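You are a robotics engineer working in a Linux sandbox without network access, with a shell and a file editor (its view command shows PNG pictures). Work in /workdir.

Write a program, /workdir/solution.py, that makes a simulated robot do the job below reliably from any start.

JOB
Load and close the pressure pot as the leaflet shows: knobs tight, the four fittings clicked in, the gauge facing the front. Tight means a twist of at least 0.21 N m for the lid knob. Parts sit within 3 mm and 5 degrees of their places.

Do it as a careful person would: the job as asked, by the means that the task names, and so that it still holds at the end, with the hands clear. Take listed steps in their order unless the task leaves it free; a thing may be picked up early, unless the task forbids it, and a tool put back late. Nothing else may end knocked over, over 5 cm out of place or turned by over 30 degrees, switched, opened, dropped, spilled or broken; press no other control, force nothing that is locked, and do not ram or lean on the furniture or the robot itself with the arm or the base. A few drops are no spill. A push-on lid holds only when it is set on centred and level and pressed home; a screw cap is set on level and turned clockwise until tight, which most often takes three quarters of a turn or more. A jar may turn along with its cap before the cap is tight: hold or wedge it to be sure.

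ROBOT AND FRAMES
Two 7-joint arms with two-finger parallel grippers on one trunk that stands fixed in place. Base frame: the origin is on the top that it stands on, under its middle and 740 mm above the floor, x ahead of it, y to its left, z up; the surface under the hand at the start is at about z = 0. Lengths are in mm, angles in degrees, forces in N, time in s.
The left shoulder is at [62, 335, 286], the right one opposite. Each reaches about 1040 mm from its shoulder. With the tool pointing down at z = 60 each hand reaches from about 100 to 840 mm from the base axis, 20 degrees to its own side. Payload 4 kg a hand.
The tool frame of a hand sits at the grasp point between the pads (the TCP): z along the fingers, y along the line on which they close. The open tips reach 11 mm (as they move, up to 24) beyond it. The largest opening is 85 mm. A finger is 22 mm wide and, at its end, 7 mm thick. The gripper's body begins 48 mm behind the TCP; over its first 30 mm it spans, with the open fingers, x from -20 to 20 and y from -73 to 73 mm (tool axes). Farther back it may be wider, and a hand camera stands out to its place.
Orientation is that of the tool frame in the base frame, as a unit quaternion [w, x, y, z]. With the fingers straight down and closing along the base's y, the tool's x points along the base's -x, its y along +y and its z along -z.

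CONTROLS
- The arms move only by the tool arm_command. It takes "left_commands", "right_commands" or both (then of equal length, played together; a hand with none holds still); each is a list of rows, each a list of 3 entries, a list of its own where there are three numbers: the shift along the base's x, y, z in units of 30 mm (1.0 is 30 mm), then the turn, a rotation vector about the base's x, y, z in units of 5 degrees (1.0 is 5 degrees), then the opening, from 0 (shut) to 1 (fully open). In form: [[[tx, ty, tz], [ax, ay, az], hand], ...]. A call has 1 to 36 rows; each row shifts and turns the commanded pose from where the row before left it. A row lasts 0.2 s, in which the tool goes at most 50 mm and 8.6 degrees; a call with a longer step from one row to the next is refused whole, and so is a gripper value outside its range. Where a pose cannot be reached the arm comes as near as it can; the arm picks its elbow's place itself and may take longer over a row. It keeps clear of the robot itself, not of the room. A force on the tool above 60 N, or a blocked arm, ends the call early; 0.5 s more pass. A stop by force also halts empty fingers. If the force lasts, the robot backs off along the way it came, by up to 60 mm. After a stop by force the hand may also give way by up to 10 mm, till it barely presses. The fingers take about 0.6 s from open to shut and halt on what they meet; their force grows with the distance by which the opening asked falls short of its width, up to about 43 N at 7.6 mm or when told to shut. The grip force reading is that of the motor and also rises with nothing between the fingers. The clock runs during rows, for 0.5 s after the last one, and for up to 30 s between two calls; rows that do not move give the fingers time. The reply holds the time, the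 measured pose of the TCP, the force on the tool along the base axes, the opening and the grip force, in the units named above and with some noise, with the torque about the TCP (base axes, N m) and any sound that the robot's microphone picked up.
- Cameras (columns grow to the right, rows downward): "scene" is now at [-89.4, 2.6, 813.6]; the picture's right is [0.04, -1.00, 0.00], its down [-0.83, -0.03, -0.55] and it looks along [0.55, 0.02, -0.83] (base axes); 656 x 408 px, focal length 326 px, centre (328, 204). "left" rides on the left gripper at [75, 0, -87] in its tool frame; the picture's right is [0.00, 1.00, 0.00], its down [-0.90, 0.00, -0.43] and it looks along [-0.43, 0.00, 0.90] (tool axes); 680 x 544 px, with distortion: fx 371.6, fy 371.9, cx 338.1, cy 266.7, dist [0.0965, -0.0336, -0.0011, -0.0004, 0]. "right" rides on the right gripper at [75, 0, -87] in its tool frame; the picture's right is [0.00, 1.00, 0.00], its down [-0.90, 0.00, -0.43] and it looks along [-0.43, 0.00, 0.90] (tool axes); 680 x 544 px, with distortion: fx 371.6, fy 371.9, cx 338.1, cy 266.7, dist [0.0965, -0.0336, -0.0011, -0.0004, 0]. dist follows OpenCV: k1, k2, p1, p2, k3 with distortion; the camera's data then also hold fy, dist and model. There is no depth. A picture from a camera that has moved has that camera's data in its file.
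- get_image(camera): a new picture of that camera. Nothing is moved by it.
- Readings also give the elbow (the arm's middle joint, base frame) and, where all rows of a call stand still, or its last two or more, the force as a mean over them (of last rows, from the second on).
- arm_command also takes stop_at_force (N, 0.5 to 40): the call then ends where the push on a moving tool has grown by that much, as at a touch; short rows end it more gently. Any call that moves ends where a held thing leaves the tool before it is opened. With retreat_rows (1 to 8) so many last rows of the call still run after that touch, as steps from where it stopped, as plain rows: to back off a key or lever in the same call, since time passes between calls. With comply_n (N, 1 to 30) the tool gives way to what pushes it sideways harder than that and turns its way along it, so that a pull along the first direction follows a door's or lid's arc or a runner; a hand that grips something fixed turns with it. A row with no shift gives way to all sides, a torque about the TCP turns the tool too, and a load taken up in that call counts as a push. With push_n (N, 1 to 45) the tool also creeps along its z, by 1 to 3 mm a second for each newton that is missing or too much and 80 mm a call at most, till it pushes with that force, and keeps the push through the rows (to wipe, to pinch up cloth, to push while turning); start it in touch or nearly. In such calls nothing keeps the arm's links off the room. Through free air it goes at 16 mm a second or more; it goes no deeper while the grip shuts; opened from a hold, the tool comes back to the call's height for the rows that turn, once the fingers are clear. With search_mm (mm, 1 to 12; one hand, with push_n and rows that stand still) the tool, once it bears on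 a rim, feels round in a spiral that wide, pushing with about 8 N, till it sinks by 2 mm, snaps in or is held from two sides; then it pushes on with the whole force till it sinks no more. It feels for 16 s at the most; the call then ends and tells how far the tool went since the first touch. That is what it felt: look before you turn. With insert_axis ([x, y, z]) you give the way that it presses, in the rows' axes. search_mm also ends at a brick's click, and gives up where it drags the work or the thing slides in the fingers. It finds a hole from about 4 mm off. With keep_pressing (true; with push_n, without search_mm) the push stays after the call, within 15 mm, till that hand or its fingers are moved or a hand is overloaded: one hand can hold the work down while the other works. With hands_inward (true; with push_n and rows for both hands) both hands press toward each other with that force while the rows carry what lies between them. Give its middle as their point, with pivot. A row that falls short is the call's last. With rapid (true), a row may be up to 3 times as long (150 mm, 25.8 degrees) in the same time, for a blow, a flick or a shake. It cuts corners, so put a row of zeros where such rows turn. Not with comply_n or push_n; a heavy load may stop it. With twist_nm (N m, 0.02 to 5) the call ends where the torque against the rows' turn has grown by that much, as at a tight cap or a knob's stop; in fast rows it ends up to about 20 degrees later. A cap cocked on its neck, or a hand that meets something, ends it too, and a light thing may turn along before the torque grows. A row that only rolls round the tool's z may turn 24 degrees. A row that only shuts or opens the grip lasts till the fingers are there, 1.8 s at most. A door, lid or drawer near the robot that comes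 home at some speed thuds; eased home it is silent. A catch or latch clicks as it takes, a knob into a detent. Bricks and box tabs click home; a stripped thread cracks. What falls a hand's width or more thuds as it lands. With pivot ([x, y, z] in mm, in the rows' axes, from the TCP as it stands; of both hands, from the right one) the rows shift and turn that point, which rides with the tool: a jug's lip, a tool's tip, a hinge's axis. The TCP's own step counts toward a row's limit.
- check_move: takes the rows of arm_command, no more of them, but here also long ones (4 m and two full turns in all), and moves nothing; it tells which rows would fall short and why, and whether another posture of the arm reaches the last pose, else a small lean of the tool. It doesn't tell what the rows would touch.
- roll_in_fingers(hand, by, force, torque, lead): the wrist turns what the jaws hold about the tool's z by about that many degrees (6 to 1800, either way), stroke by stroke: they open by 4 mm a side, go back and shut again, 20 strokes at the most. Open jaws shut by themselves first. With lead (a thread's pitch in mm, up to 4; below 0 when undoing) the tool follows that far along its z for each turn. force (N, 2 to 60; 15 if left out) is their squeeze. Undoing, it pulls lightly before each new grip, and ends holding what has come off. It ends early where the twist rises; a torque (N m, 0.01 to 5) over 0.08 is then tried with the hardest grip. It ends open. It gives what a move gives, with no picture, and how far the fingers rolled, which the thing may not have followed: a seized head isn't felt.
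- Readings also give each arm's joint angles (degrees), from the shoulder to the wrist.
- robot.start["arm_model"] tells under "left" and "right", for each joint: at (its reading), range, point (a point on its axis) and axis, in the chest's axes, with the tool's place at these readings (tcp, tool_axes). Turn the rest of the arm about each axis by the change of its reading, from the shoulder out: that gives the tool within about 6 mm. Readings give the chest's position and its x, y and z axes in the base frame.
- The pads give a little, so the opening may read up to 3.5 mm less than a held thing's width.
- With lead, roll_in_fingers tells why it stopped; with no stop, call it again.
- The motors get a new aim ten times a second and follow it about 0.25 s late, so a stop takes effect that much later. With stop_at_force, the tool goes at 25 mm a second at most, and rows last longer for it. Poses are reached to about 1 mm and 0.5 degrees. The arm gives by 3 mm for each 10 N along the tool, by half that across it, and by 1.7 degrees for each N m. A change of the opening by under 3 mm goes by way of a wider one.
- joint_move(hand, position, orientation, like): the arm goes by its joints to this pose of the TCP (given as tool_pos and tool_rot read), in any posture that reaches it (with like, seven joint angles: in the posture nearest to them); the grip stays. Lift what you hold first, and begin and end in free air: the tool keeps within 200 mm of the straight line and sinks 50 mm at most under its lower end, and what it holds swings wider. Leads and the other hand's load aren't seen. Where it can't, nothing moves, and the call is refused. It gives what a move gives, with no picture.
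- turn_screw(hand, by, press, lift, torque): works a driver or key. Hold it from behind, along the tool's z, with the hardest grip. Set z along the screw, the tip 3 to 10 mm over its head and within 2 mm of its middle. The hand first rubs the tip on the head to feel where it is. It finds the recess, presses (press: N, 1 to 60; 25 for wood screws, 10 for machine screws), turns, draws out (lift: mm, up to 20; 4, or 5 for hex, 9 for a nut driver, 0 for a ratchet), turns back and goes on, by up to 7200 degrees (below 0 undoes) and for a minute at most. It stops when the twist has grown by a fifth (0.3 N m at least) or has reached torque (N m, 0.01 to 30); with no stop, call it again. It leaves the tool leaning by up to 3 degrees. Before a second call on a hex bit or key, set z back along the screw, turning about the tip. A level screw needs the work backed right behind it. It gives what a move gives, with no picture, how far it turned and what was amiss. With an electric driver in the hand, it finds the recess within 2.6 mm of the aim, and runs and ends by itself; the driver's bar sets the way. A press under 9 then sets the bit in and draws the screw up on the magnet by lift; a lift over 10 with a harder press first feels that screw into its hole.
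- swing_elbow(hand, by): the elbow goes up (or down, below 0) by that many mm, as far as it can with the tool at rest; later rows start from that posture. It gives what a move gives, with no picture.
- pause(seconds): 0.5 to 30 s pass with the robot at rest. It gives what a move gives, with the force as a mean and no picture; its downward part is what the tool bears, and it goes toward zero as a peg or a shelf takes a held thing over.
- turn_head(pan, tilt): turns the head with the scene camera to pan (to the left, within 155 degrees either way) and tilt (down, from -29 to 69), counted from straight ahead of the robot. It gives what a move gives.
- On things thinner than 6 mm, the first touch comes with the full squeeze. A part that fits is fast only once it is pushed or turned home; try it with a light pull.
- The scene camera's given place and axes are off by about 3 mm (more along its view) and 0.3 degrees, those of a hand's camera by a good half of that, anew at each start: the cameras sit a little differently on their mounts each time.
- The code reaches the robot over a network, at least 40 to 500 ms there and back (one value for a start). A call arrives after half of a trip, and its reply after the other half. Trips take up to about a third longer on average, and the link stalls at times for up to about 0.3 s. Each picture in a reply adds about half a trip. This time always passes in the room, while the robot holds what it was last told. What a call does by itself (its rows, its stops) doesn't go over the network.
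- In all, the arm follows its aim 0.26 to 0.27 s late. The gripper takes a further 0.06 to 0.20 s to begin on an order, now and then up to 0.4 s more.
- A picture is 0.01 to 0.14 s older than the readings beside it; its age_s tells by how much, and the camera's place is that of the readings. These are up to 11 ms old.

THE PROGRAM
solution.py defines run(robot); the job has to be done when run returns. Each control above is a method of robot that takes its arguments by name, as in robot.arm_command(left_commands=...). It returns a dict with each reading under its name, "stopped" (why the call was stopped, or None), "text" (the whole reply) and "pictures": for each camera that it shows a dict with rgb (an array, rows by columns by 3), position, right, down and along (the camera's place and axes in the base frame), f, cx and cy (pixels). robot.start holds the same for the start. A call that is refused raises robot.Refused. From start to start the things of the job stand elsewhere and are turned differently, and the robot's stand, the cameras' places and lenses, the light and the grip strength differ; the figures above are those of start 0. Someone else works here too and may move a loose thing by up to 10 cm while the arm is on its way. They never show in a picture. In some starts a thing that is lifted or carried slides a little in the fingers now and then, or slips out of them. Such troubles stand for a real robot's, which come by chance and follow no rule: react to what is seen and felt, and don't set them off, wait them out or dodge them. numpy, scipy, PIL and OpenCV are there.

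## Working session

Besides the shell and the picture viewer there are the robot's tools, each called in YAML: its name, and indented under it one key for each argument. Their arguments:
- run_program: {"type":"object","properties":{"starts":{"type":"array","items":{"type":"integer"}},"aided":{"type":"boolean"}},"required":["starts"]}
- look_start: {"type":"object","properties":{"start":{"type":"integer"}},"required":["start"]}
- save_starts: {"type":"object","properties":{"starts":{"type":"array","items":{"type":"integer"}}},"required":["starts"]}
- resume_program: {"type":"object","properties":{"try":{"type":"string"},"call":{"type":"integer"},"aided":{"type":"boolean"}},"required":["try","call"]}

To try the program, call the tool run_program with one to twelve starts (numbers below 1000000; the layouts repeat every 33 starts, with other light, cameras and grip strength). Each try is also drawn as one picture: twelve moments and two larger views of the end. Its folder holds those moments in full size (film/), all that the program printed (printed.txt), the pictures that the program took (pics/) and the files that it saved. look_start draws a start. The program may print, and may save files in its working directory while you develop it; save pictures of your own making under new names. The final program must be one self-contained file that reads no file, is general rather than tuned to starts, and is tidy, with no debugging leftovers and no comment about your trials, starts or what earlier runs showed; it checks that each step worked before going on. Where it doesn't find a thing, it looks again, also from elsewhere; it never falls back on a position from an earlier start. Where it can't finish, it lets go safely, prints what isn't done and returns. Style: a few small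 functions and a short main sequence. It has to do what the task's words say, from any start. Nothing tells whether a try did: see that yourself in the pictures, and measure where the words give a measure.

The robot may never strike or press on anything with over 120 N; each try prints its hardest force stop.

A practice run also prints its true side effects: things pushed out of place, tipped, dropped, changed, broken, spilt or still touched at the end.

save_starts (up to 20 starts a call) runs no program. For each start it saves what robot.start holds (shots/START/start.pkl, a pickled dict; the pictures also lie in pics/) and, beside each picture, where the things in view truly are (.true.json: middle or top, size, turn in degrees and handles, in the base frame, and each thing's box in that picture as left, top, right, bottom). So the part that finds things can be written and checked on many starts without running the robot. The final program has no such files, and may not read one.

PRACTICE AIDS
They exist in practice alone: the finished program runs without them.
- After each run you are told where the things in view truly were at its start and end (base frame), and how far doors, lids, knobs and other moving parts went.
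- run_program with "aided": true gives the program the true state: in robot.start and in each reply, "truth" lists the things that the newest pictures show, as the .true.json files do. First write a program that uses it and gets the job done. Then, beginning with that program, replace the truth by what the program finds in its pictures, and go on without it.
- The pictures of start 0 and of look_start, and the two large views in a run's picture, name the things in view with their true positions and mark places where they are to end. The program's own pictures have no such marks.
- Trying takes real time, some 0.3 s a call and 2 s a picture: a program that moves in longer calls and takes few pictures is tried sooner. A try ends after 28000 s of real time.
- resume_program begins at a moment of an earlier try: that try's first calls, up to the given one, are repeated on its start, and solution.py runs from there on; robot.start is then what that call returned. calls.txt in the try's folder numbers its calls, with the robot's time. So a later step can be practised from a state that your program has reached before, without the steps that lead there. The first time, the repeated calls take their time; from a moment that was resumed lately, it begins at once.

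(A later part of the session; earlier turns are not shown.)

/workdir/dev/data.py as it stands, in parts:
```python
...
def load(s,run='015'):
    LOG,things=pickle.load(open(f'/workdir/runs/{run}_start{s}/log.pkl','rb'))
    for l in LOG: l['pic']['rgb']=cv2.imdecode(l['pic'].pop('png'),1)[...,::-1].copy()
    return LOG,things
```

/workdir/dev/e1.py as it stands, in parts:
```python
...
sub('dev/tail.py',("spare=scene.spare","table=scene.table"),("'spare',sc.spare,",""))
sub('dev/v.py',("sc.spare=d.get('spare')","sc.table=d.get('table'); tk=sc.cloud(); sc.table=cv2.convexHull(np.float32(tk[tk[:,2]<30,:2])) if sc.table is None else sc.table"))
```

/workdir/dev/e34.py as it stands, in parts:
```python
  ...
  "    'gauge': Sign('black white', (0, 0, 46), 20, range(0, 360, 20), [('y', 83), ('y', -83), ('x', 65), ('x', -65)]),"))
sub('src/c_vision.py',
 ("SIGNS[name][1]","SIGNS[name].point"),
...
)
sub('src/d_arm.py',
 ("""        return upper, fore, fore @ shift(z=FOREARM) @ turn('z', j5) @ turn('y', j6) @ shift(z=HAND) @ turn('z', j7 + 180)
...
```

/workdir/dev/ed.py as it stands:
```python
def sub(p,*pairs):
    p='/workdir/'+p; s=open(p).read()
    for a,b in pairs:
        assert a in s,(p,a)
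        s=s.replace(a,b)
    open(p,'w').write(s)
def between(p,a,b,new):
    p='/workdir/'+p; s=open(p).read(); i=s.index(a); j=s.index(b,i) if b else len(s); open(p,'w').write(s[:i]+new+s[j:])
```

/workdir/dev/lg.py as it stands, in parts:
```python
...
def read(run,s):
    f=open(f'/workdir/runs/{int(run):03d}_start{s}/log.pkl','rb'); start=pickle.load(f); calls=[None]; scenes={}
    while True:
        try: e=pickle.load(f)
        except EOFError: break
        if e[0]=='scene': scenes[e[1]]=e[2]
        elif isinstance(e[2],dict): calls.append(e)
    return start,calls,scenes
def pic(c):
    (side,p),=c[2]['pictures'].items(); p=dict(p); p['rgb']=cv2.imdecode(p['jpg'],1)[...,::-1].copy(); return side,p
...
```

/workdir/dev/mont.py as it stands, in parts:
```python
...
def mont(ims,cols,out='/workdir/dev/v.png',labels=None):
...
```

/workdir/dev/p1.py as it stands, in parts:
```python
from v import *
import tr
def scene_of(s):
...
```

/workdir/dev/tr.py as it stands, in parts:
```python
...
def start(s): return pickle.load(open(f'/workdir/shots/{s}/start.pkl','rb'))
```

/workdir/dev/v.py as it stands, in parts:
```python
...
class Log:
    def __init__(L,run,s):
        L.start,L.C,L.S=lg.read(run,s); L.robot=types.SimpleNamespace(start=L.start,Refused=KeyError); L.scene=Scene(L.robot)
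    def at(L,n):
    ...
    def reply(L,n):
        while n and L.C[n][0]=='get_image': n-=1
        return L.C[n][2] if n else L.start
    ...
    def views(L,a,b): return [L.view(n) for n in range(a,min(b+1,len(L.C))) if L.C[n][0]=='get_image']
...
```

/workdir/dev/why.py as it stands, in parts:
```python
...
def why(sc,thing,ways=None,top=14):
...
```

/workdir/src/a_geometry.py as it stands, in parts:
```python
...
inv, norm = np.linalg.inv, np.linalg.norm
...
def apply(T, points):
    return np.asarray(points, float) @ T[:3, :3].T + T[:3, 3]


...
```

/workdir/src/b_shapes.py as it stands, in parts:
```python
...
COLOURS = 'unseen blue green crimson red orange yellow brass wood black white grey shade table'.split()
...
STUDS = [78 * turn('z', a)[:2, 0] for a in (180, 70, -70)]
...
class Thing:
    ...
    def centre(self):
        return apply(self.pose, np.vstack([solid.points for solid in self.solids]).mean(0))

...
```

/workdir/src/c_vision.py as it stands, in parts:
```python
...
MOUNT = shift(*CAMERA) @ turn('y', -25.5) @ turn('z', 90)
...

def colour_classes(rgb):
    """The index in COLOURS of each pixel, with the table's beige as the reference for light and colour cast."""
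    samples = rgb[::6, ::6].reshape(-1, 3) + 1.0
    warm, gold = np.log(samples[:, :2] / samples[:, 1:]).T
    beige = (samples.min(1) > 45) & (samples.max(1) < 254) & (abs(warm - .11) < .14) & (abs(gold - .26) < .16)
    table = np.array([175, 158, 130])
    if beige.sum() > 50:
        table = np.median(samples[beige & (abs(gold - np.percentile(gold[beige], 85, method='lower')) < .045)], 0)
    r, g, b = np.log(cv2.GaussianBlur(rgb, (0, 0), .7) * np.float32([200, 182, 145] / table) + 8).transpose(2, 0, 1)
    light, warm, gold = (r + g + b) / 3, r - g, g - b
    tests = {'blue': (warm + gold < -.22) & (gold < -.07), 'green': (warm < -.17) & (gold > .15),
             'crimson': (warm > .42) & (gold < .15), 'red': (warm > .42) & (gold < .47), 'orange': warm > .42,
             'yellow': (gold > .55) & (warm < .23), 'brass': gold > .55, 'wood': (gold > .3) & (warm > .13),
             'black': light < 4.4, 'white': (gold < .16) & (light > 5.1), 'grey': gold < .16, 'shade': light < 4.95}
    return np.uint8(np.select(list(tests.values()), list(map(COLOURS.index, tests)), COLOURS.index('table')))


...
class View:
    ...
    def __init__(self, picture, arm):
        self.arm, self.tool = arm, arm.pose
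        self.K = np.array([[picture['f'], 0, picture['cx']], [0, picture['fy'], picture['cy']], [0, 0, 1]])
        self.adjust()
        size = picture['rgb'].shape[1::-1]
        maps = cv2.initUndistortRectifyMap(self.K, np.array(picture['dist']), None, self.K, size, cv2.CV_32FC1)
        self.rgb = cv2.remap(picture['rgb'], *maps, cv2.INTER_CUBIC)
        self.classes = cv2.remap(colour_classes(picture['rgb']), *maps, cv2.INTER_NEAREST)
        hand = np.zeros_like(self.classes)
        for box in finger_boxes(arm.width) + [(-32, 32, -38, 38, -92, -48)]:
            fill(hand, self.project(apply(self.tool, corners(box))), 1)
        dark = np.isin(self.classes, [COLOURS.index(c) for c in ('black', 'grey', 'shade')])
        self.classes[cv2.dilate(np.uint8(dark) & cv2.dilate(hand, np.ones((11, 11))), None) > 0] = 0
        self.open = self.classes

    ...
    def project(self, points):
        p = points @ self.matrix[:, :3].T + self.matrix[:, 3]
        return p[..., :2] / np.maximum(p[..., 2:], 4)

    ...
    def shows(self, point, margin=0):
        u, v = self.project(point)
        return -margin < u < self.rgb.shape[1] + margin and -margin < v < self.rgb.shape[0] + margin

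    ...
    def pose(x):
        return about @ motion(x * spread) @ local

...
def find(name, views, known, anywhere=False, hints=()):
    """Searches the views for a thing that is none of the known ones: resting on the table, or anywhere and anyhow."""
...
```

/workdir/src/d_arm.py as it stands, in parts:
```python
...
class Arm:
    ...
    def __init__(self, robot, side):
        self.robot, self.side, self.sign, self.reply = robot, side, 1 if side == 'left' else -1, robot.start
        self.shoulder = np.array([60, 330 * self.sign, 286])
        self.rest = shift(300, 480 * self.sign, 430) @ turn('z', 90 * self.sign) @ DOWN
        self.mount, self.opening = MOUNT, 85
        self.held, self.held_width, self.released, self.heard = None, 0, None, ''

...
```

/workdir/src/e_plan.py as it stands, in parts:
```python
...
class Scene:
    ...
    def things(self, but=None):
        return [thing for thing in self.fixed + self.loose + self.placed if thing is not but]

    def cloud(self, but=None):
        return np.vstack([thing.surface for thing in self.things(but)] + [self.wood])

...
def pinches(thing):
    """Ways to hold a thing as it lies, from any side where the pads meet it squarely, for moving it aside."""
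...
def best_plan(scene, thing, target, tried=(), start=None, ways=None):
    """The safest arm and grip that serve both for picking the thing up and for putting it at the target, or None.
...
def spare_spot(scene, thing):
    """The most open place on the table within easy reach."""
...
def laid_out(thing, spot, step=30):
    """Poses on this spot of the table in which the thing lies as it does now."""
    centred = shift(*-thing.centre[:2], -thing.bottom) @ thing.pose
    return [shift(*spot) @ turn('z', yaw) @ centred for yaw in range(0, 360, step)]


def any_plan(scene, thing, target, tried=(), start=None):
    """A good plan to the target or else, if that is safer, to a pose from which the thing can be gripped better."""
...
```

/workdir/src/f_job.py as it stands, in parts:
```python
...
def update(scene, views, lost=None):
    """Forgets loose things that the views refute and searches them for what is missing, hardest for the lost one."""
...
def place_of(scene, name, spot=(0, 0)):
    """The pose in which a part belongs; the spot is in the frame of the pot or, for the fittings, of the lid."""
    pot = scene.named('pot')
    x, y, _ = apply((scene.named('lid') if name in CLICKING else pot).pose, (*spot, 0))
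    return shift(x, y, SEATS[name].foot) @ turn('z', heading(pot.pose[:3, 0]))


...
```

View /workdir/dev/v.png

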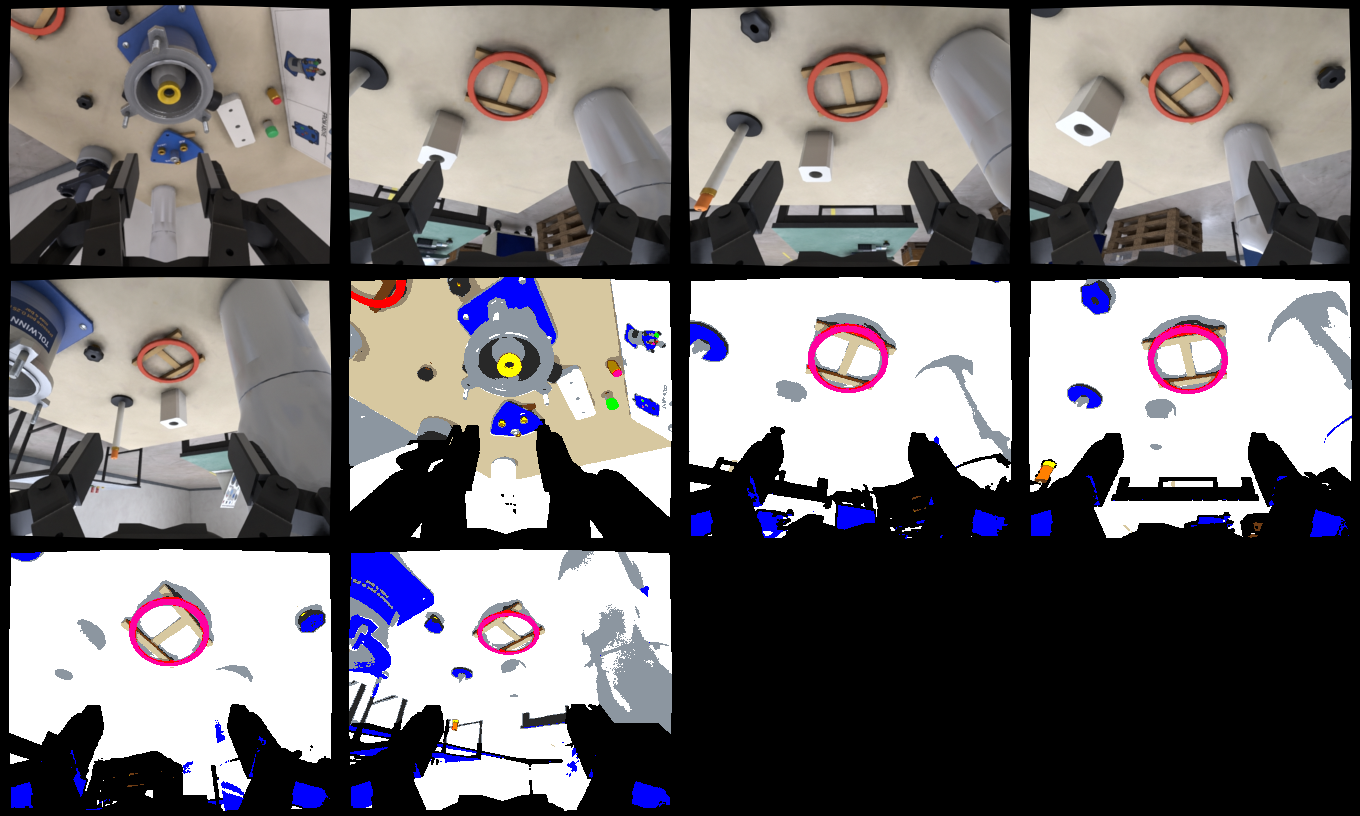

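```bash
cd /workdir/dev; cat lg.py; cat > t48.py <<'EOF'
# table tint per picture, by geometry
from v import *
import glob
out={}
for d in sorted(glob.glob('/workdir/runs/02[0-3]_start*')+glob.glob('/workdir/runs/01[89]_start*'))[int(sys.argv[1])::2]:
    run,s=d.split('/')[-1].split('_start')
    try: L=Log(run,s)
    except Exception as e: continue
    if not L.S: continue
    k=sorted(L.S); sc=L.at(k[0]); taken=KDTree(sc.cloud()[:,:2]); rows=[]
    G=np.array([(x,y,0) for x in range(0,900,8) for y in range(-500,600,8) if cv2.pointPolygonTest(sc.table,(x,y),False)>0],float); G=G[taken.query(G[:,:2])[0]>35]
    N=[n for n in range(1,len(L.C)) if L.C[n][0]=='get_image'][:75]
    for n in N:
        side,p=lg.pic(L.C[n]); a=sc.arms[side=='right']; a.reply=L.reply(n); rgb=p['rgb']
        P=apply(inv(a.pose@MOUNT),G); P=P[P[:,2]>50]; P=P[(abs(P[:,:2]/P[:,2:])<[.85,.65]).all(1)]
        small=rgb[::6,::6].copy(); tab=None
        if len(P)>50:
            K=np.array([[p['f'],0,p['cx']],[0,p['fy'],p['cy']],[0,0,1]]); uv=cv2.projectPoints(P,np.zeros(3),np.zeros(3),K,np.array(p['dist']))[0][:,0].astype(int)
            uv=uv[(uv>=0).all(1)&(uv[:,0]<680)&(uv[:,1]<400)]
            if len(uv)>50:
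                c=rgb[uv[:,1],uv[:,0]]+1.; c=c[c.min(1)>60]
                if len(c)>30:
                    w,g=np.log(c[:,:2]/c[:,1:]).T; tab=np.r_[np.median(w),np.median(g),np.median(c[:,1])]
        rows.append((n,side,small,tab,a.pose))
    out[run,s]=rows
    t={sd:np.array([r[3] for r in rows if r[1]==sd and r[3] is not None]) for sd in('left','right')}
    print(run,s,' | '.join(f'{sd[0]} w{np.median(v[:,0]):.2f} g{np.median(v[:,1]):.2f} [{np.percentile(v[:,1],10):.2f} {np.percentile(v[:,1],95):.2f}] L{np.percentile(v[:,2],10):.0f}-{np.percentile(v[:,2],95):.0f}' for sd,v in t.items()),flush=True)
pickle.dump(out,open(f'tint{sys.argv[1]}.pkl','wb'))
EOF
export OMP_NUM_THREADS=1; (python3 t48.py 0 > o1.txt 2>&1 & python3 t48.py 1 > o2.txt 2>&1; wait); cat o1.txt o2.txt | sort -k5 | awk 'NR<=14||NR%5==0' ; cat o1.txt o2.txt | sort -k5 | tail -5; cat o1.txt o2.txt | wc -l
```

```text
import pickle,sys,numpy as np,cv2,glob
np.set_printoptions(suppress=True,linewidth=220,precision=1)
def read(run,s):
    f=open(f'/workdir/runs/{int(run):03d}_start{s}/log.pkl','rb'); start=pickle.load(f); calls=[None]; scenes={}
    while True:
        try: e=pickle.load(f)
        except EOFError: break
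        if e[0]=='scene': scenes[e[1]]=e[2]
        elif isinstance(e[2],dict): calls.append(e)
    return start,calls,scenes
def pic(c):
    (side,p),=c[2]['pictures'].items(); p=dict(p); p['rgb']=cv2.imdecode(p['jpg'],1)[...,::-1].copy(); return side,p
def truth(c):
    t=c[2].get('truth'); return (t['things'] if isinstance(t,dict) else t) or []
if __name__=='__main__':
    st,C,_=read(*sys.argv[1:3])
    for i in range(int(sys.argv[3]),min(len(C)-1,int(sys.argv[4]))+1):
        n,k,r=C[i]; side=k.get('hand') or k.get('camera') or ('left' if 'left_commands' in k else 'right')
        if n=='get_image': print(i,'image',r.get('time'),[(t['name'],t['centre'],t['yaw'],t['tilt']) for t in truth(C[i]) if len(sys.argv)>5 and sys.argv[5] in t['name']]); continue
        rows=k.get(side+'_commands'); d=(np.sum([x[0] for x in rows],0)*30,len(rows),round(rows[-1][2]*85,1)) if rows else 'joint'
        print(i,r['time'],side[0],d,{a:b for a,b in k.items() if a in('stop_at_force','twist_nm','push_n')} or '','p',r[side+'_tool_pos'],'f',r[side+'_wrist_force'],'w',r[side+'_grip_width'],r[side+'_grip_force'],np.round(r[side+'_joint angles']).astype(int) if len(sys.argv)>5 and sys.argv[5]=='j' else '',(r['stopped'] or '')[:50])
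021 40 l w0.04 g0.09 [0.09 0.10] L171-203 | r w0.08 g0.12 [0.11 0.13] L180-199
022 40 l w0.04 g0.10 [0.08 0.10] L172-206 | r w0.08 g0.12 [0.12 0.13] L171-202
019 12 l w0.02 g0.10 [0.10 0.12] L147-174 | r w0.11 g0.15 [0.15 0.17] L145-171
023 48 l w0.08 g0.10 [0.10 0.12] L157-199 | r w0.04 g0.07 [0.07 0.09] L166-201
021 41 l w0.11 g0.11 [0.11 0.13] L130-162 | r w0.08 g0.10 [0.08 0.11] L145-168
022 41 l w0.11 g0.11 [0.11 0.13] L134-158 | r w0.08 g0.11 [0.08 0.11] L140-162
020 32 l w0.07 g0.12 [0.11 0.13] L147-181 | r w0.07 g0.11 [0.10 0.13] L194-220
019 16 l w0.06 g0.12 [0.11 0.14] L146-173 | r w0.05 g0.11 [0.11 0.13] L131-157
018 2 l w0.05 g0.12 [0.12 0.13] L147-182 | r w0.07 g0.13 [0.12 0.14] L165-180
018 3 l w0.02 g0.12 [0.12 0.13] L161-192 | r w0.07 g0.16 [0.16 0.18] L161-193
019 10 l w0.10 g0.13 [0.11 0.15] L122-156 | r w0.05 g0.11 [0.10 0.13] L135-158
021 36 l w0.10 g0.13 [0.12 0.14] L170-204 | r w0.08 g0.12 [0.11 0.12] L163-185
022 36 l w0.10 g0.13 [0.12 0.14] L176-213 | r w0.08 g0.12 [0.11 0.12] L163-191
022 39 l w0.09 g0.13 [0.13 0.14] L137-152 | r w0.10 g0.17 [0.16 0.18] L130-151
021 39 l w0.09 g0.13 [0.13 0.15] L134-152 | r w0.10 g0.17 [0.15 0.18] L131-155
020 26 l w0.10 g0.15 [0.15 0.16] L157-194 | r w0.13 g0.19 [0.19 0.20] L159-185
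021 42 l w0.11 g0.16 [0.16 0.17] L178-214 | r w0.09 g0.15 [0.14 0.15] L164-199
022 42 l w0.11 g0.17 [0.16 0.18] L171-213 | r w0.09 g0.15 [0.14 0.16] L162-198
019 19 l w0.11 g0.17 [0.17 0.18] L166-207 | r w0.08 g0.18 [0.17 0.19] L167-195
018 5 l w0.09 g0.18 [0.17 0.19] L146-182 | r w0.07 g0.18 [0.17 0.20] L152-180
018 0 l w0.09 g0.18 [0.17 0.20] L140-180 | r w0.09 g0.15 [0.15 0.17] L159-208
023 55 l w0.06 g0.19 [0.17 0.21] L141-174 | r w0.11 g0.22 [0.21 0.25] L148-178
020 24 l w0.15 g0.20 [0.19 0.21] L162-196 | r w0.15 g0.19 [0.18 0.21] L153-171
019 30 l w0.12 g0.20 [0.20 0.22] L159-191 | r w0.13 g0.23 [0.22 0.25] L133-166
023 47 l w0.11 g0.21 [0.20 0.22] L184-219 | r w0.08 g0.19 [0.17 0.20] L124-149
023 51 l w0.14 g0.23 [0.15 0.24] L128-161 | r w0.09 g0.22 [0.21 0.23] L136-164
018 4 l w0.14 g0.21 [0.20 0.23] L156-192 | r w0.12 g0.18 [0.17 0.20] L135-159
019 13 l w0.10 g0.22 [0.19 0.23] L136-170 | r w0.13 g0.22 [0.20 0.25] L138-174
021 33 l w0.13 g0.22 [0.22 0.25] L156-196 | r w0.13 g0.22 [0.21 0.23] L159-193
023 51 l w0.14 g0.23 [0.15 0.24] L128-161 | r w0.09 g0.22 [0.21 0.23] L136-164
022 33 l w0.13 g0.23 [0.21 0.25] L150-188 | r w0.13 g0.21 [0.21 0.24] L157-195
71
```

```bash
cd /workdir/dev; ls ../runs/023_start48/pics | head -5; cat > t49.py <<'EOF'
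from v import *
D={**pickle.load(open('tint0.pkl','rb')),**pickle.load(open('tint1.pkl','rb'))}
def first(rgb,q=75):
    s=rgb[:360:6,::6].reshape(-1,3)+1.; t=np.log(s[:,:2]/s[:,1:]); ok=(s.min(1)>70)&(s.max(1)<254)&(abs(t-[.09,.16])<[.16,.2]).all(1)
    return np.median(t[ok&(abs(t[:,1]-np.percentile(t[ok,1],q,method='lower'))<.045)],0),t,ok
import glob
E=[];ims=[]
for (run,s),rows in D.items():
    for side in('left','right'):
        true=np.median([r[3] for r in rows if r[1]==side and r[3] is not None],0)[:2]
        f=glob.glob(f'/workdir/runs/{run}_start{s}/pics/000_{side}.png')
        if not f: continue
        rgb=cv2.imread(f[0])[...,::-1]; e,t,ok=first(rgb); near=(abs(t-true)<.04).all(1)
        E.append((norm(e-true),run,s,side,(e-true).round(3).tolist(),round(near[ok].mean(),2),round((t[ok,1]>true[1]+.06).mean(),2),rgb))
E.sort(key=lambda e:-e[0]); print(len(E))
for e in E[:6]: print(e[1:7])
print('least table',sorted(e[5] for e in E)[:8],'most wood',sorted(e[6] for e in E)[-5:])
W=E[:3]+sorted(E,key=lambda e:e[5])[:5]; mont([cv2.resize(e[7],(340,272)) for e in W],4)
EOF
OMP_NUM_THREADS=1 python3 t49.py
```

```text
000_left.json
000_left.png
000_right.json
000_right.png
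000_scene.json
142
('022', '33', 'right', [0.002, 0.018], np.float64(0.76), np.float64(0.0))
('022', '34', 'right', [0.003, 0.018], np.float64(0.78), np.float64(0.0))
('021', '35', 'right', [0.002, 0.018], np.float64(0.73), np.float64(0.0))
('023', '49', 'right', [0.002, 0.017], np.float64(0.78), np.float64(0.0))
('018', '4', 'right', [0.002, 0.017], np.float64(0.74), np.float64(0.0))
('019', '9', 'right', [0.003, 0.016], np.float64(0.84), np.float64(0.0))
least table [np.float64(0.56), np.float64(0.56), np.float64(0.62), np.float64(0.62), np.float64(0.64), np.float64(0.65), np.float64(0.65), np.float64(0.66)] most wood [np.float64(0.02), np.float64(0.02), np.float64(0.02), np.float64(0.02), np.float64(0.02)]
```

```bash
cd /workdir/dev; cat > e35.py <<'EOF'
from ed import *
between('src/c_vision.py','def colour_classes(','    r, g, b = np.log','''def tints(rgb):
    """Samples of the picture's well-lit pixels, and how warm and how golden each one is."""
    samples = rgb[::6, ::6].reshape(-1, 3) + 1.0
    samples = samples[(samples.min(1) > 45) & (samples.max(1) < 254)]
    return samples, np.log(samples[:, :2] / samples[:, 1:])


def table_tint(rgb):
    """The table's beige as this camera sees it, from a picture taken well above the table."""
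    _, tint = tints(rgb[:360])
    tint = tint[(abs(tint - (.09, .16)) < (.18, .24)).all(1)]
    return np.median(tint[abs(tint[:, 1] - np.percentile(tint[:, 1], 75, method='lower')) < .045], 0)


def colour_classes(rgb, beige):
    """The index in COLOURS of each pixel, with the table's beige as the reference for light and colour cast."""
    samples, tint = tints(rgb)
    samples = samples[(abs(tint - beige) < .045).all(1)]
    table = np.median(samples, 0) if len(samples) > 50 else 160 * np.exp([beige[0], 0, -beige[1]])
''')
sub('src/c_vision.py',("colour_classes(picture['rgb'])","colour_classes(picture['rgb'], arm.beige)"))
sub('src/d_arm.py',("        self.mount, self.opening = MOUNT, 85\n","        self.mount, self.beige, self.opening = MOUNT, table_tint(robot.start['pictures'][side]['rgb']), 85\n"))
sub('dev/v.py',("L.start,L.C,L.S=lg.read(run,s); ","L.start,L.C,L.S=lg.read(run,s); L.start['pictures']={c:{'rgb':cv2.imread(f'/workdir/runs/{int(run):03d}_start{s}/pics/000_{c}.png')[...,::-1]} for c in ('left','right')}; "))
EOF
python3 e35.py; cat tr.py | head -20; cat > t50.py <<'EOF'
from v import *
import glob
D={**pickle.load(open('tint0.pkl','rb')),**pickle.load(open('tint1.pkl','rb'))}
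E=[]
for (run,s),rows in D.items():
    for side in('left','right'):
        b=table_tint(cv2.imread(f'/workdir/runs/{run}_start{s}/pics/000_{side}.png')[...,::-1]); true=np.median([r[3] for r in rows if r[1]==side and r[3] is not None],0)
        for n,sd,small,tab,pose in rows:
            if sd!=side: continue
            sm=small.reshape(-1,3)+1.; w,g=np.log(sm[:,:2]/sm[:,1:]).T; ok=(sm.min(1)>45)&(sm.max(1)<254)
            be=ok&(abs(w-.11)<.14)&(abs(g-.26)<.16); old=np.median(sm[be&(abs(g-np.percentile(g[be],85,method='lower'))<.045)],0) if be.sum()>50 else np.array([175,158,130.])
            m=ok&(abs(np.c_[w,g]-b)<.045).all(1); new=np.median(sm[m],0) if m.sum()>50 else 160*np.exp([b[0],0,-b[1]])
            E.append((*(np.log(new[:2]/new[1:])-true[:2]),*(np.log(old[:2]/old[1:])-true[:2]),np.log(new[1]/old[1]),np.log(new[1]/true[2]),np.log(old[1]/true[2]),m.sum()))
print(len(E)); np.set_printoptions(precision=3); print(np.percentile(E,[0,1,10,50,90,99,100],axis=0))
S=[]
for f in sorted(glob.glob('/workdir/shots/*/start.pkl')):
    st=pickle.load(open(f,'rb'))
    for side in('left','right'):
        rgb=st['pictures'][side]['rgb']; b=table_tint(rgb); _,t=tints(rgb[:360]); S.append((*b,(abs(t-b)<.04).all(1).mean(),*st[side+'_tool_pos']))
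print(len(S)); print(np.percentile(S,[0,10,50,90,100],axis=0))
EOF
OMP_NUM_THREADS=1 python3 t50.py
```

```text
import json,pickle,numpy as np
def truth(s):
    out={}
    for c in ['scene','left','right']:
        d=json.load(open(f'/workdir/shots/{s}/pics/000_{c}.true.json'))
        for t in d['things']:
            out[(t['name'],tuple(t['centre']))]=t
    return list(out.values())
def start(s): return pickle.load(open(f'/workdir/shots/{s}/start.pkl','rb'))
5317
[[  -0.013   -0.028   -0.013   -0.029   -0.055   -0.303   -1.036  553.   ]
 [  -0.007   -0.017   -0.007   -0.016   -0.007   -0.187   -0.228 2149.76 ]
 [  -0.004   -0.008   -0.003   -0.008    0.      -0.113   -0.126 3265.2  ]
 [   0.001    0.004    0.001    0.006    0.      -0.023   -0.028 4435.   ]
 [   0.006    0.019    0.006    0.021    0.014    0.08     0.078 6005.4  ]
 [   0.012    0.029    0.016    0.035    0.121    0.152    0.151 7402.84 ]
 [   0.022    0.038    0.158    0.249    1.063    0.229    0.229 7983.   ]]
66
[[   0.017    0.103    0.532  312.9   -420.1    290.5  ]
 [   0.068    0.12     0.649  349.3   -179.8    316.2  ]
 [   0.103    0.174    0.748  390.5     53.55   346.9  ]
 [   0.134    0.21     0.802  448.8    369.95   399.1  ]
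 [   0.18     0.258    0.845  543.4    592.7    418.2  ]]
```

```bash
cd /workdir/runs; echo 45; sed -n '/^\[677/,$p' 023_start45/trace.txt | head -28 | cut -c1-200; echo 56;  sed -n '/INJECT/,$p' 023_start56/trace.txt | head -30 | cut -c1-220; echo 50; sed -n '/INJECT/,$p' 023_start50/trace.txt | head -16 | cut -c1-160
```

```text
45
[677 t1704] INJECT drop regulator [445. -22. 296.]
[680 t1708] FAILED in transfer : the regulator slipped out of the fingers
[688 t1734] EXAMINE regulator@[396   3 171] t0/86 err[-35.5 -10.3  15. ] 4 views -> regulator@[422  23 141] t0/86 err[ -9.9  10.3 -14.6]
[688 t1734] located regulator@[422  23 141] t0/86 err[ -9.9  10.3 -14.6] [0.94 2.8 0.92]
[688 t1734] plan left c3.8 w26+11 lean 0/0  [396.   3. 145.]
[693 t1774]    {'stop_at_force': 8} [423.1  21.3 188.4] f [-1.2 -0.4  2.6] ['stopped in row 13 (left hand): touch']
[696 t1778] FAILED in pick : the left arm was held up
[696 t1778] FAILED in transfer : the left arm was held up
[700 t1796] located regulator@[416  18 142] t0/86 err[-12.1   9.1 -13.3] [0.95 1.3 0.86]
[700 t1796] plan left c3.5 w26+11 lean 0/0  [396.   3. 145.]
[706 t1814]    {'stop_at_force': 8} [416.1  17.  188.7] f [-0.5 -0.6  1.1] ['stopped in row 14 (left hand): touch']
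[709 t1818] FAILED in pick : the left arm was held up
[709 t1818] FAILED in transfer : the left arm was held up
[713 t1835] located regulator@[417  19 142] t0/86 err[-11.    9.7 -13.5] [0.99 1.3 0.98]
[713 t1835] plan left c4.3 w26+11 lean 20/20  [396.   3. 145.]
[718 t1861]    {'stop_at_force': 8} [422.1  21.5 190.2] f [-0.3 -0.5  1.6] ['stopped in row 14 (left hand): touch']
[721 t1865] FAILED in pick : the left arm was held up
[721 t1865] FAILED in transfer : the left arm was held up
[725 t1884] located regulator@[417  19 141] t0/86 err[-10.8  10.7 -14.1] [0.97 1.3 0.88]
[725 t1884] plan left c5.8 w26+11 lean 0/0  [396.   3. 145.]
[730 t1904]    {'stop_at_force': 8} [417.8  16.9 188.3] f [-0.5  0.   2.3] ['stopped in row 13 (left hand): touch']
[733 t1908] FAILED in pick : the left arm was held up
[733 t1908] FAILED in transfer : the left arm was held up
[737 t1927] located regulator@[417  19 142] t0/86 err[-11.2  10.5 -13. ] [0.94 1.3 0.88]
[737 t1927] plan left c5.3 w26+11 lean 0/0  [396.   3. 145.]
[742 t1948]    {'stop_at_force': 8} [415.2  16.9 188.7] f [-0.1 -0.3  0.3] ['stopped in row 13 (left hand): touch']
[745 t1951] FAILED in pick : the left arm was held up
[745 t1951] FAILED in transfer : the left arm was held up
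56
[277 t740] INJECT drop knob [354. 129. 240.]
[278 t742]    arm_command [354.3 128.7 240.5] f [-0.2  0.3  0.1] ['heard: thud']
[280 t744] FAILED in transfer : the knob slipped out of the fingers
[295 t794] EXAMINE knob@[354 129  12] t0/0 err[  12.3    8.9 -147.5] y14 4 views -> knob@[489 328  17] t58/0 err[  41.8  134.9 -142.1] y-0
[306 t853] located knob@[489 326  23] t58/0 err[  42.1  133.2 -136.3] y7 [-0.25 0.1 0.10]
[306 t853] plan right c4.9 w32+11 lean 41/20  [447.  47. 148.]
[321 t893] FAILED in pick : the fingers did not close on the knob
[321 t893] FAILED in transfer : the fingers did not close on the knob
[337 t960] EXAMINE knob@[489 326  23] t58/0 err[  42.1  133.2 -136.3] y7 4 views -> None
[346 t1015] EXAMINE knob@[447  47 159] t0/0 err[104.7 -73.2   0.2] y-0 4 views -> None
[346 t1015] overview
[412 t1215] located knob@[108 367  11] t180/180 err[ 0.4 -0.2 -0.5] y-0 [0.86 2.6 0.93]
[412 t1215] plan left c8.3 w32+11 lean 40/40  [ 280. -260.   23.]
[414 t1245] REFUSED joint_move it found no way there; nothing moved [-39.  -1.   0. 120.  -0. 101.  -0.]
[418 t1251]    arm_command [116.8 375.6 316. ] f [ 0.2  0.5 -0.1] ['left hand out of reach, approached as far as the arm can: row 2 (row 2: the arm would meet the ']
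[419 t1252]    arm_command [116.8 375.7 316. ] f [ 0.  -0.2  0.3] ['left hand out of reach, approached as far as the arm can: row 1 (row 1: the arm would meet the ']
[419 t1252] FAILED in pick : the left arm was held up
[419 t1252] FAILED in transfer : the left arm was held up
[429 t1269] located knob@[108 367  11] t180/180 err[ 0.2 -0.3 -0.5] y-1 [0.86 2.6 0.95]
[429 t1269] plan left c8.3 w32+11 lean 40/40  [ 280. -260.   23.]
[431 t1296] REFUSED joint_move it found no way there; nothing moved [-38.  -1.   0. 120.  -0. 101.  -0.]
[435 t1301]    arm_command [116.7 378.  315.4] f [0.2 0.1 0.5] ['left hand out of reach, approached as far as the arm can: row 2 (row 2: the arm would meet the ']
[436 t1303]    arm_command [116.6 376.3 217.3] f [ 0.4 -0.8 -0.3] ['left hand out of reach, approached as far as the arm can: row 3 (row 3: the arm would meet the ']
[436 t1303] FAILED in pick : the left arm was held up
[436 t1303] FAILED in transfer : the left arm was held up
[437 t1306]    arm_command [117.6 375.5 292.8] f [ 0.2 -0.5 -0.2] ['left hand out of reach, approached as far as the arm can: row 3 (row 3: the arm would meet the ']
[448 t1321] located knob@[109 367  12] t180/180 err[ 0.6 -0.  -0.5] y-1 [0.86 2.7 0.92]
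[448 t1321] plan left c8.3 w32+11 lean 40/40  [ 280. -260.   23.]
[450 t1350] REFUSED joint_move it found no way there; nothing moved [-39.  -1.   0. 120.  -0. 101.  -0.]
[454 t1357]    arm_command [136.  376.6 316.2] f [-0.3 -0.5  0.6] ['left hand out of reach, approached as far as the arm can: row 3 (row 3: the arm would meet the ', "stopped in row 3 (left hand): the arm was blocked (ar
50
[73 t223] INJECT drop bottle [428. -15. 332.]
[76 t228] FAILED in transfer : the bottle slipped out of the fingers
[84 t251] EXAMINE bottle@[420 -30  64] t0/99 err[53.3 99.1 33.5] 4 views -> None
[97 t313] located bottle@[ 367 -129   29] t97/99 err[ 0.   0.  -1.6] [0.72 2.8 0.55]
[97 t313] plan right c8.5 w56+11 lean 47/50  [220. 320.   0.]
[102 t337] FAILED in pick : the bottle has moved
[102 t337] FAILED in transfer : the bottle has moved
[112 t366] located bottle@[ 367 -129   30] t98/99 err[ 0.2  0.3 -1.3] [0.73 2.8 0.57]
[112 t366] plan right c10.4 w56+11 lean 48/50  [220. 320.   0.]
[117 t402] FAILED in pick : the bottle has moved
[117 t402] FAILED in transfer : the bottle has moved
[127 t433] located bottle@[ 367 -129   30] t97/99 err[-0.2  0.1 -1.3] [0.73 2.8 0.56]
[127 t433] plan right c11.6 w56+5 lean 47/50  [220. 320.   0.]
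[132 t472] FAILED in pick : the bottle has moved
[132 t472] FAILED in transfer : the bottle has moved
[142 t504] located bottle@[ 367 -129   29] t97/99 err[ 0.1  0.1 -1.5] [0.74 2.8 0.56]
```

```bash
cd /workdir/dev; sed -n '/===== gauge/,$p' ../runs/023_start47/trace.txt | grep -v "^.\{10,16\}  {" | head -24 | cut -c1-150; cat > t51.py <<'EOF'
from v import *
ims=[]
for name,s,c in (('regulator',45,(426,14,155)),('gauge',47,(287,-172,12)),('knob',51,(649,26,16)),('seal',52,(393,233,75)),('knob',53,(508,-195,12))):
    L=Log('023',s); n=len(L.C)-1; sc=L.at(n); V=L.views(n-40,n); c=np.array(c,float); row=[]
    for v in sorted([v for v in V if v.shows(c,-20)],key=lambda v:norm(v.pose[:3,3]-c))[:8:2]:
        u=v.project(c); r=90*372/norm(v.pose[:3,3]-c); z=120/r
        row.append(cv2.warpAffine(v.rgb,np.array([[z,0,-(u[0]-r)*z],[0,z,-(u[1]-r)*z]]),(240,240),flags=cv2.INTER_CUBIC))
    ims+=row+[np.zeros((240,240,3),np.uint8)]*(4-len(row))
mont([ims[4*j+i] for i in range(4) for j in range(5)],5)
EOF
OMP_NUM_THREADS=1 python3 t51.py; cat mv.py
```

```text
[726 t1943] ===== gauge
[736 t1978] located gauge@[443 -68  34] t0/0 err[-0.3 -0.4 -0.3] y2 [0.68 1.9 0.80]
[736 t1978] plan left c2.8 w22+11 lean 20/20  [460.  69. 145.]
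[748 t2011] INJECT drop gauge [485. -25. 298.]
[749 t2013]    arm_command [485.3 -24.8 297.3] f [-0.5 -0.1  0.8] ['heard: thud']
[751 t2016] FAILED in transfer : the gauge slipped out of the fingers
[767 t2068] EXAMINE gauge@[488 -28  33] t16/90 err[181.4 -80.1  22. ] y-143 4 views -> gauge@[307  53  10] t89/90 err[-0.1  0.6 -0.5] y1
[781 t2135] located gauge@[307  52  10] t92/90 err[ 0.4 -0.2 -0.6] y-1 [0.66 2.1 0.86]
[781 t2135] plan left c11.1 w43+11 lean 52/40  [460.  69. 145.]
[797 t2194] held w 42.9 gauge@[459  67 241] t0/90 err[152.1  15.1 230.2] y124
[861 t2475] FAILED in seat : the gauge does not go into its place
[861 t2475] SET DOWN
[868 t2492] FAILED in transfer : the gauge does not go into its place
[883 t2531] located gauge@[ 287 -172   12] t84/83 err[ 0.1 -0.1 -0.3] y-1 [0.61 3.0 0.77]
[883 t2531] NO PLAN
[895 t2581] located gauge@[ 287 -172   11] t83/83 err[-0.3 -0.3 -1.2] y0 [0.53 3.0 0.71]
[895 t2581] NO PLAN
[907 t2634] located gauge@[ 287 -172   11] t84/83 err[-0.1 -0.2 -1. ] y-0 [0.52 3.0 0.70]
[907 t2634] NO PLAN
[919 t2688] located gauge@[ 287 -172   11] t84/83 err[ 0.2 -0.2 -0.8] y-0 [0.49 3.0 0.69]
[919 t2688] NO PLAN
[931 t2741] located gauge@[ 287 -172   11] t84/83 err[-0.1 -0.1 -0.9] y0 [0.53 3.0 0.71]
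[931 t2741] NO PLAN
[943 t2795] located gauge@[ 287 -172   11] t83/83 err[ 0.1 -0.1 -1.2] y0 [0.51 3.0 0.71]
from v import *
import re,glob
ims=[]
for d in sorted(glob.glob('/workdir/runs/02[012]_start*')):
    run,s=re.findall(r'(\d+)_start(\d+)',d)[0]; tr=open(d+'/trace.txt').read()
    hits=re.findall(r'\[(\d+) t\d+\] located (\w+)@.*\n.*plan.*\n(?:.*\n)??\[(\d+) t\d+\] FAILED in pick : the \w+ has moved',tr)
    if hits: L=Log(run,s)
    for a,name,n in hits:
        a,n=int(a),int(n); sc=L.at(n); V=L.views(a-12,a)[-3:]; last=L.views(n,n)
        T0=[t for t in L.truth(a) if NAMES.get(t['name'])==name]; T1=[t for t in L.truth(n) if NAMES.get(t['name'])==name]
        known=[t for t in sc.things() if t.name!=name]
        th=find(name,V,known,LEVELS[:2])
        if not th: print(run,s,n,name,'not refound'); continue
        for v in last: v.discount(known)
        now=fitted(th,last,(5,5,.01,.01,.01,5),(5,3,2,1)); ag=agreement(now,last)
        m=lambda T:min([norm(apply(th.pose,MID[name])-t['centre']) for t in T],default=-1)
        print(run,s,n,name,'truth off',round(m(T0),1),round(m(T1),1),'ratio',round(ag[0]/max(ag[1],.01),2),'seen',round(ag[1],2),'sup',round(support(now,last),2),'shift',round(norm(now.centre-th.centre),1))
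        ims.append(draw([now],last[0],th,200))
mont(ims,8)
```

View /workdir/dev/v.png

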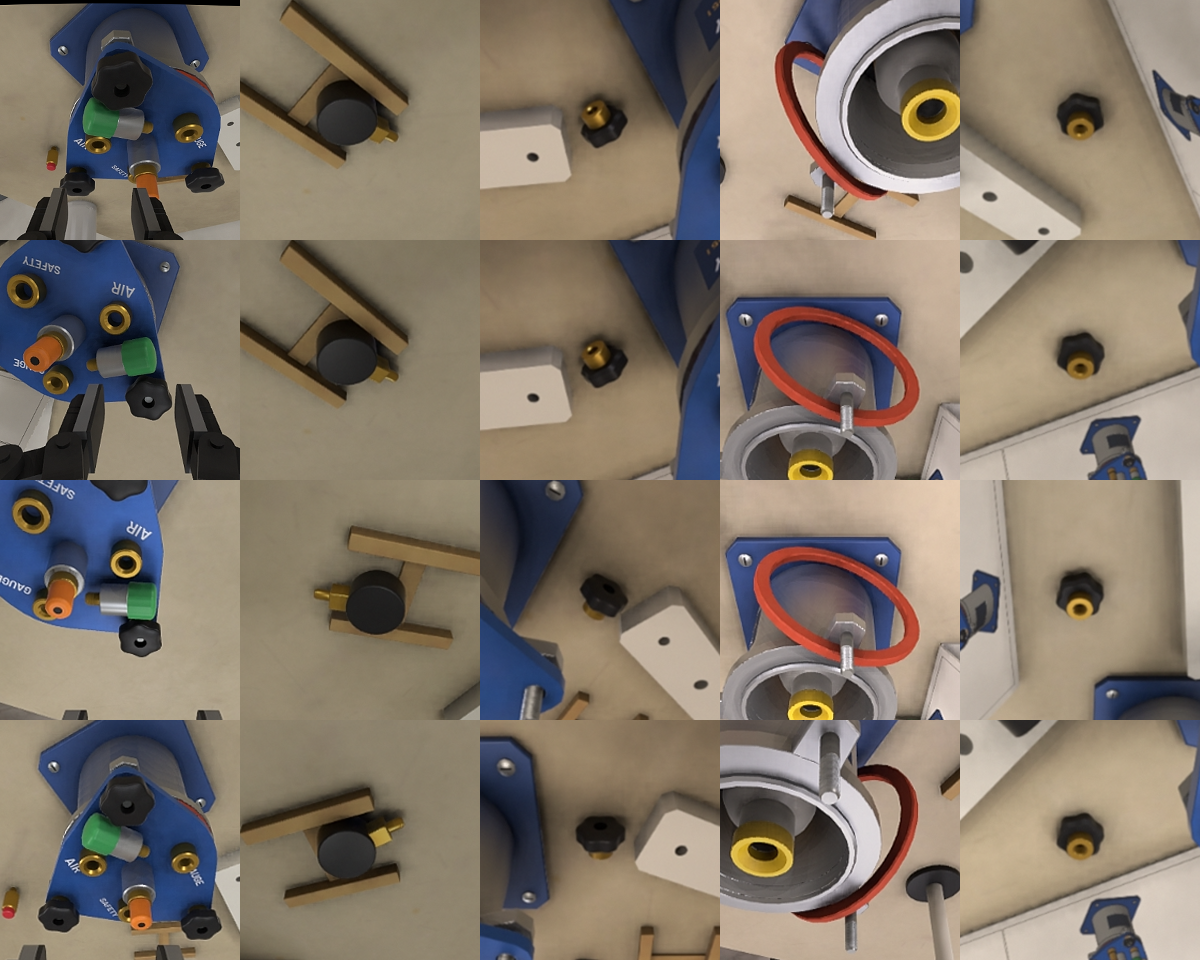

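```bash
cd /workdir/dev; sed -i 's/^import tr$/import tr/' p1.py; cat > t52.py <<'EOF'
from why import *
for s,c in ((53,(508,-195,12)),(51,(649,26,16))):
    L=Log('023',s); n=len(L.C)-1; sc=L.at(n); V=L.views(n-40,n)[-3:]
    sc.loose=[t for t in sc.loose if t.name!='knob']
    t=find('knob',V,sc.things()); sc.loose.append(t); update(sc,V); print(s,t.centre.round(),t.tilt,len(sc.wood),[(x.name,x.centre.round()) for x in sc.things() if norm(x.centre[:2]-t.centre[:2])<200 and not x.sunk])
    why(sc,t,top=4); P=pinches(t); print('pinches',len(P)); why(sc,t,P,top=5)
    tg=place_of(sc,'knob',STUDS[2]); spot=spare_spot(sc,t); print('spot',spot)
    for stop in laid_out(t,spot)[:12:3]:
        pl=best_plan(sc,t,stop,(),None,P); print(pl and round(pl.cost,1),end=' ')
    on=any_plan(sc,t,tg,start=stop); print('onward',on and on.cost)
EOF
OMP_NUM_THREADS=1 python3 t52.py; grep located ../runs/023_start5[13]/trace.txt | awk 'NR%12==0' | cut -c1-150
```

```text
53 [ 508. -195.   10.] 179.99991168084057 232 [('pot', array([416., -30., 121.])), ('leaflet', array([ 616., -322.,   66.])), ('rack', array([ 409., -215.,   17.])), ('gauge', array([ 394., -156.,   36.])), ('knob', array([ 508., -195.,   10.]))]
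-3.2 r 32 60 -106 up ('rack', 0, np.int64(7)) inf [-21  61   0 114 -83  60 175]
-3.2 r 32 60 -106 side ('rack', 0, np.int64(7)) inf [-21  61   0 114 -83  60 175]
-7.0 l 32 60 74 up ('leaflet', 0, np.int64(8)) 0.1 [ 25  70   0  73 -77  61 138]
-7.0 l 32 60 74 side ('leaflet', 0, np.int64(8)) 0.1 [ 25  70   0  73 -77  61 138]
pinches 79
5.9 l 35 0 -16 up ('table', 0, 0) 0.1 [ 50  69   0  40   0  71 -33]
5.9 l 35 0 -16 side ('table', 0, 0) 0.1 [ 50  69   0  40   0  71 -33]
5.9 l 35 0 164 up ('table', 0, 0) 0.4 [ 50  69   0  40   0  71 147]
5.9 l 35 0 164 side ('table', 0, 0) 0.4 [ 50  69   0  40   0  71 147]
5.9 r 35 0 -16 up ('table', 0, 0) 0.0 [ 17  43   0 102   0  35 -33]
spot (220, 140)
4.9 5.0 5.0 5.0 onward 23.48692782431362
51 [649.  28.  16.] 90.00227340517038 276 [('pot', array([530.,  16., 121.])), ('rack', array([764.,  -0.,  17.])), ('knob', array([649.,  28.,  16.]))]
-3.7 l 36 40 89 side ('rack', 0, np.int64(5)) 0.0 [  8  62   0  72 -52  54 117]
-3.7 l 36 40 89 side ('rack', 0, np.int64(1)) 0.0 [  8  62   0  72 -52  54 -63]
-3.8 l 36 30 89 side ('rack', 0, np.int64(5)) 0.0 [ 13  60   0  69 -39  51 103]
-3.8 l 36 30 89 side ('rack', 0, np.int64(1)) 0.0 [ 13  60   0  69 -39  51 -77]
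pinches 52
-3.8 l 35 40 89 side ('rack', 0, np.int64(1)) 0.0 [  9  62   0  71 -52  54 -63]
-3.8 l 35 40 89 side ('rack', 0, np.int64(5)) 0.0 [  9  62   0  71 -52  54 117]
-5.5 l 33 20 59 side ('lid', 0, np.int64(12)) 0.0 [ 18  67   0  47 -21  71 -70]
-5.5 l 33 20 59 side ('lid', 0, np.int64(12)) 0.0 [ 18  67   0  47 -21  71 110]
-6.1 l 35 40 89 side ('rack', 0, np.int64(1)) 0.0 [ 10  63   0  71 -53  53 -64]
spot (360, -220)
None None None None onward 7.073852015240676
../runs/023_start51/trace.txt:[250 t744] located knob@[ 448 -132   12] t0/0 err[ 0.1 -0.1 -0.5] y1 [0.74 2.0 0.84]
../runs/023_start51/trace.txt:[427 t1539] located knob@[649  27  16] t90/90 err[0.  0.9 0.2] y-11 [0.75 3.0 0.89]
../runs/023_start53/trace.txt:[85 t238] located strainer@[499 342  47] t0/0 err[-0.9  0.1 -0.5] [0.85 2.0 0.72]
../runs/023_start53/trace.txt:[313 t802] located knob@[ 508 -195   11] t180/180 err[ 0.3  0.  -0.5] y-1 [0.79 3.0 0.81]
../runs/023_start53/trace.txt:[457 t1423] located knob@[ 508 -195   11] t180/180 err[-0.   0.3 -0.5] y-0 [0.78 3.0 0.82]
```

```bash
cd /workdir/dev; python3 - <<'EOF'
import glob,re
tot=0;n=0;rows=[]
for d in sorted(glob.glob('/workdir/runs/01[89]_start*')+glob.glob('/workdir/runs/02[0-3]_start*')):
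    L=open(d+'/trace.txt').read().split('\n'); inj=False; out=[]; n+=1
    for i,l in enumerate(L):
        if 'INJECT' in l: inj=True
        if 'FAILED in transfer' in l and 'slipped' in l:
            if not inj:
                part=re.search(r'the (\w+) slipped',l)[1]; where='pick' if 'in pick' in L[i-1] else 'seat' if 'in seat' in L[i-1] else 'carry'
                nxt=next((x for x in L[i:] if 'located' in x or 'FAILED in inst' in x),'')
                m=re.search(r'@\[(.*?)\] t(\d+)',nxt)
                out.append(f'{part}:{where}'+(f':z{m[1].split()[2]}t{m[2]}' if m else ':lost'))
            inj=False
    tot+=len(out)
    if out: print(d.split('/')[-1].replace('_start',':'),' '.join(out),'|',*[x.split(':')[-1] for x in L if 'FAILED in inst' in x])
print(n,tot)
EOF
```

```text
018:1 gauge:pick:z15t64 |
018:11 lid:pick:z26t5 |
018:30 bottle:carry:z57t0 |  the gauge could not be put in
019:30 tube:carry:z7t87 |
019:9 seal:carry:z15t0 |
020:25 strainer:pick:z48t0 gauge:carry:z11t90 |
021:33 tube:carry:z7t87 valve:pick:z10t90 |
021:34 bottle:pick:z28t90 |  the strainer could not be put in
021:36 gauge:pick:z11t88 |
021:38 bottle:pick:z28t90 bottle:pick:z28t90 bottle:pick:z56t0 strainer:pick:z48t0 knob:carry:lost |  the knob could not be put in
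021:39 knob:pick:z12t0 |  the knob could not be put in
021:44 bottle:carry:z28t90 bottle:carry:z28t90 |  the regulator could not be put in
022:34 tube:pick:z90t0 regulator:pick:z13t88 |  the regulator could not be put in
022:38 bottle:seat:z65t0 strainer:pick:z48t0 knob:pick:z12t0 |
022:39 knob:carry:z14t58 knob:carry:z12t0 |  the gauge could not be put in
022:42 regulator:pick:z144t0 |  the regulator could not be put in
022:44 bottle:pick:z28t90 bottle:carry:z28t90 seal:pick:z15t0 tube:pick:z7t87 |  the tube could not be put in
023:45 seal:carry:z9t6 lid:pick:z26t6 lid:carry:z167t16 |  the regulator could not be put in
023:49 bottle:pick:z56t0 bottle:pick:z28t90 gauge:pick:z11t91 gauge:pick:z11t91 |
023:50 strainer:pick:z48t0 |
023:54 knob:carry:z14t58 |
023:55 strainer:carry:z15t86 |
72 41
```

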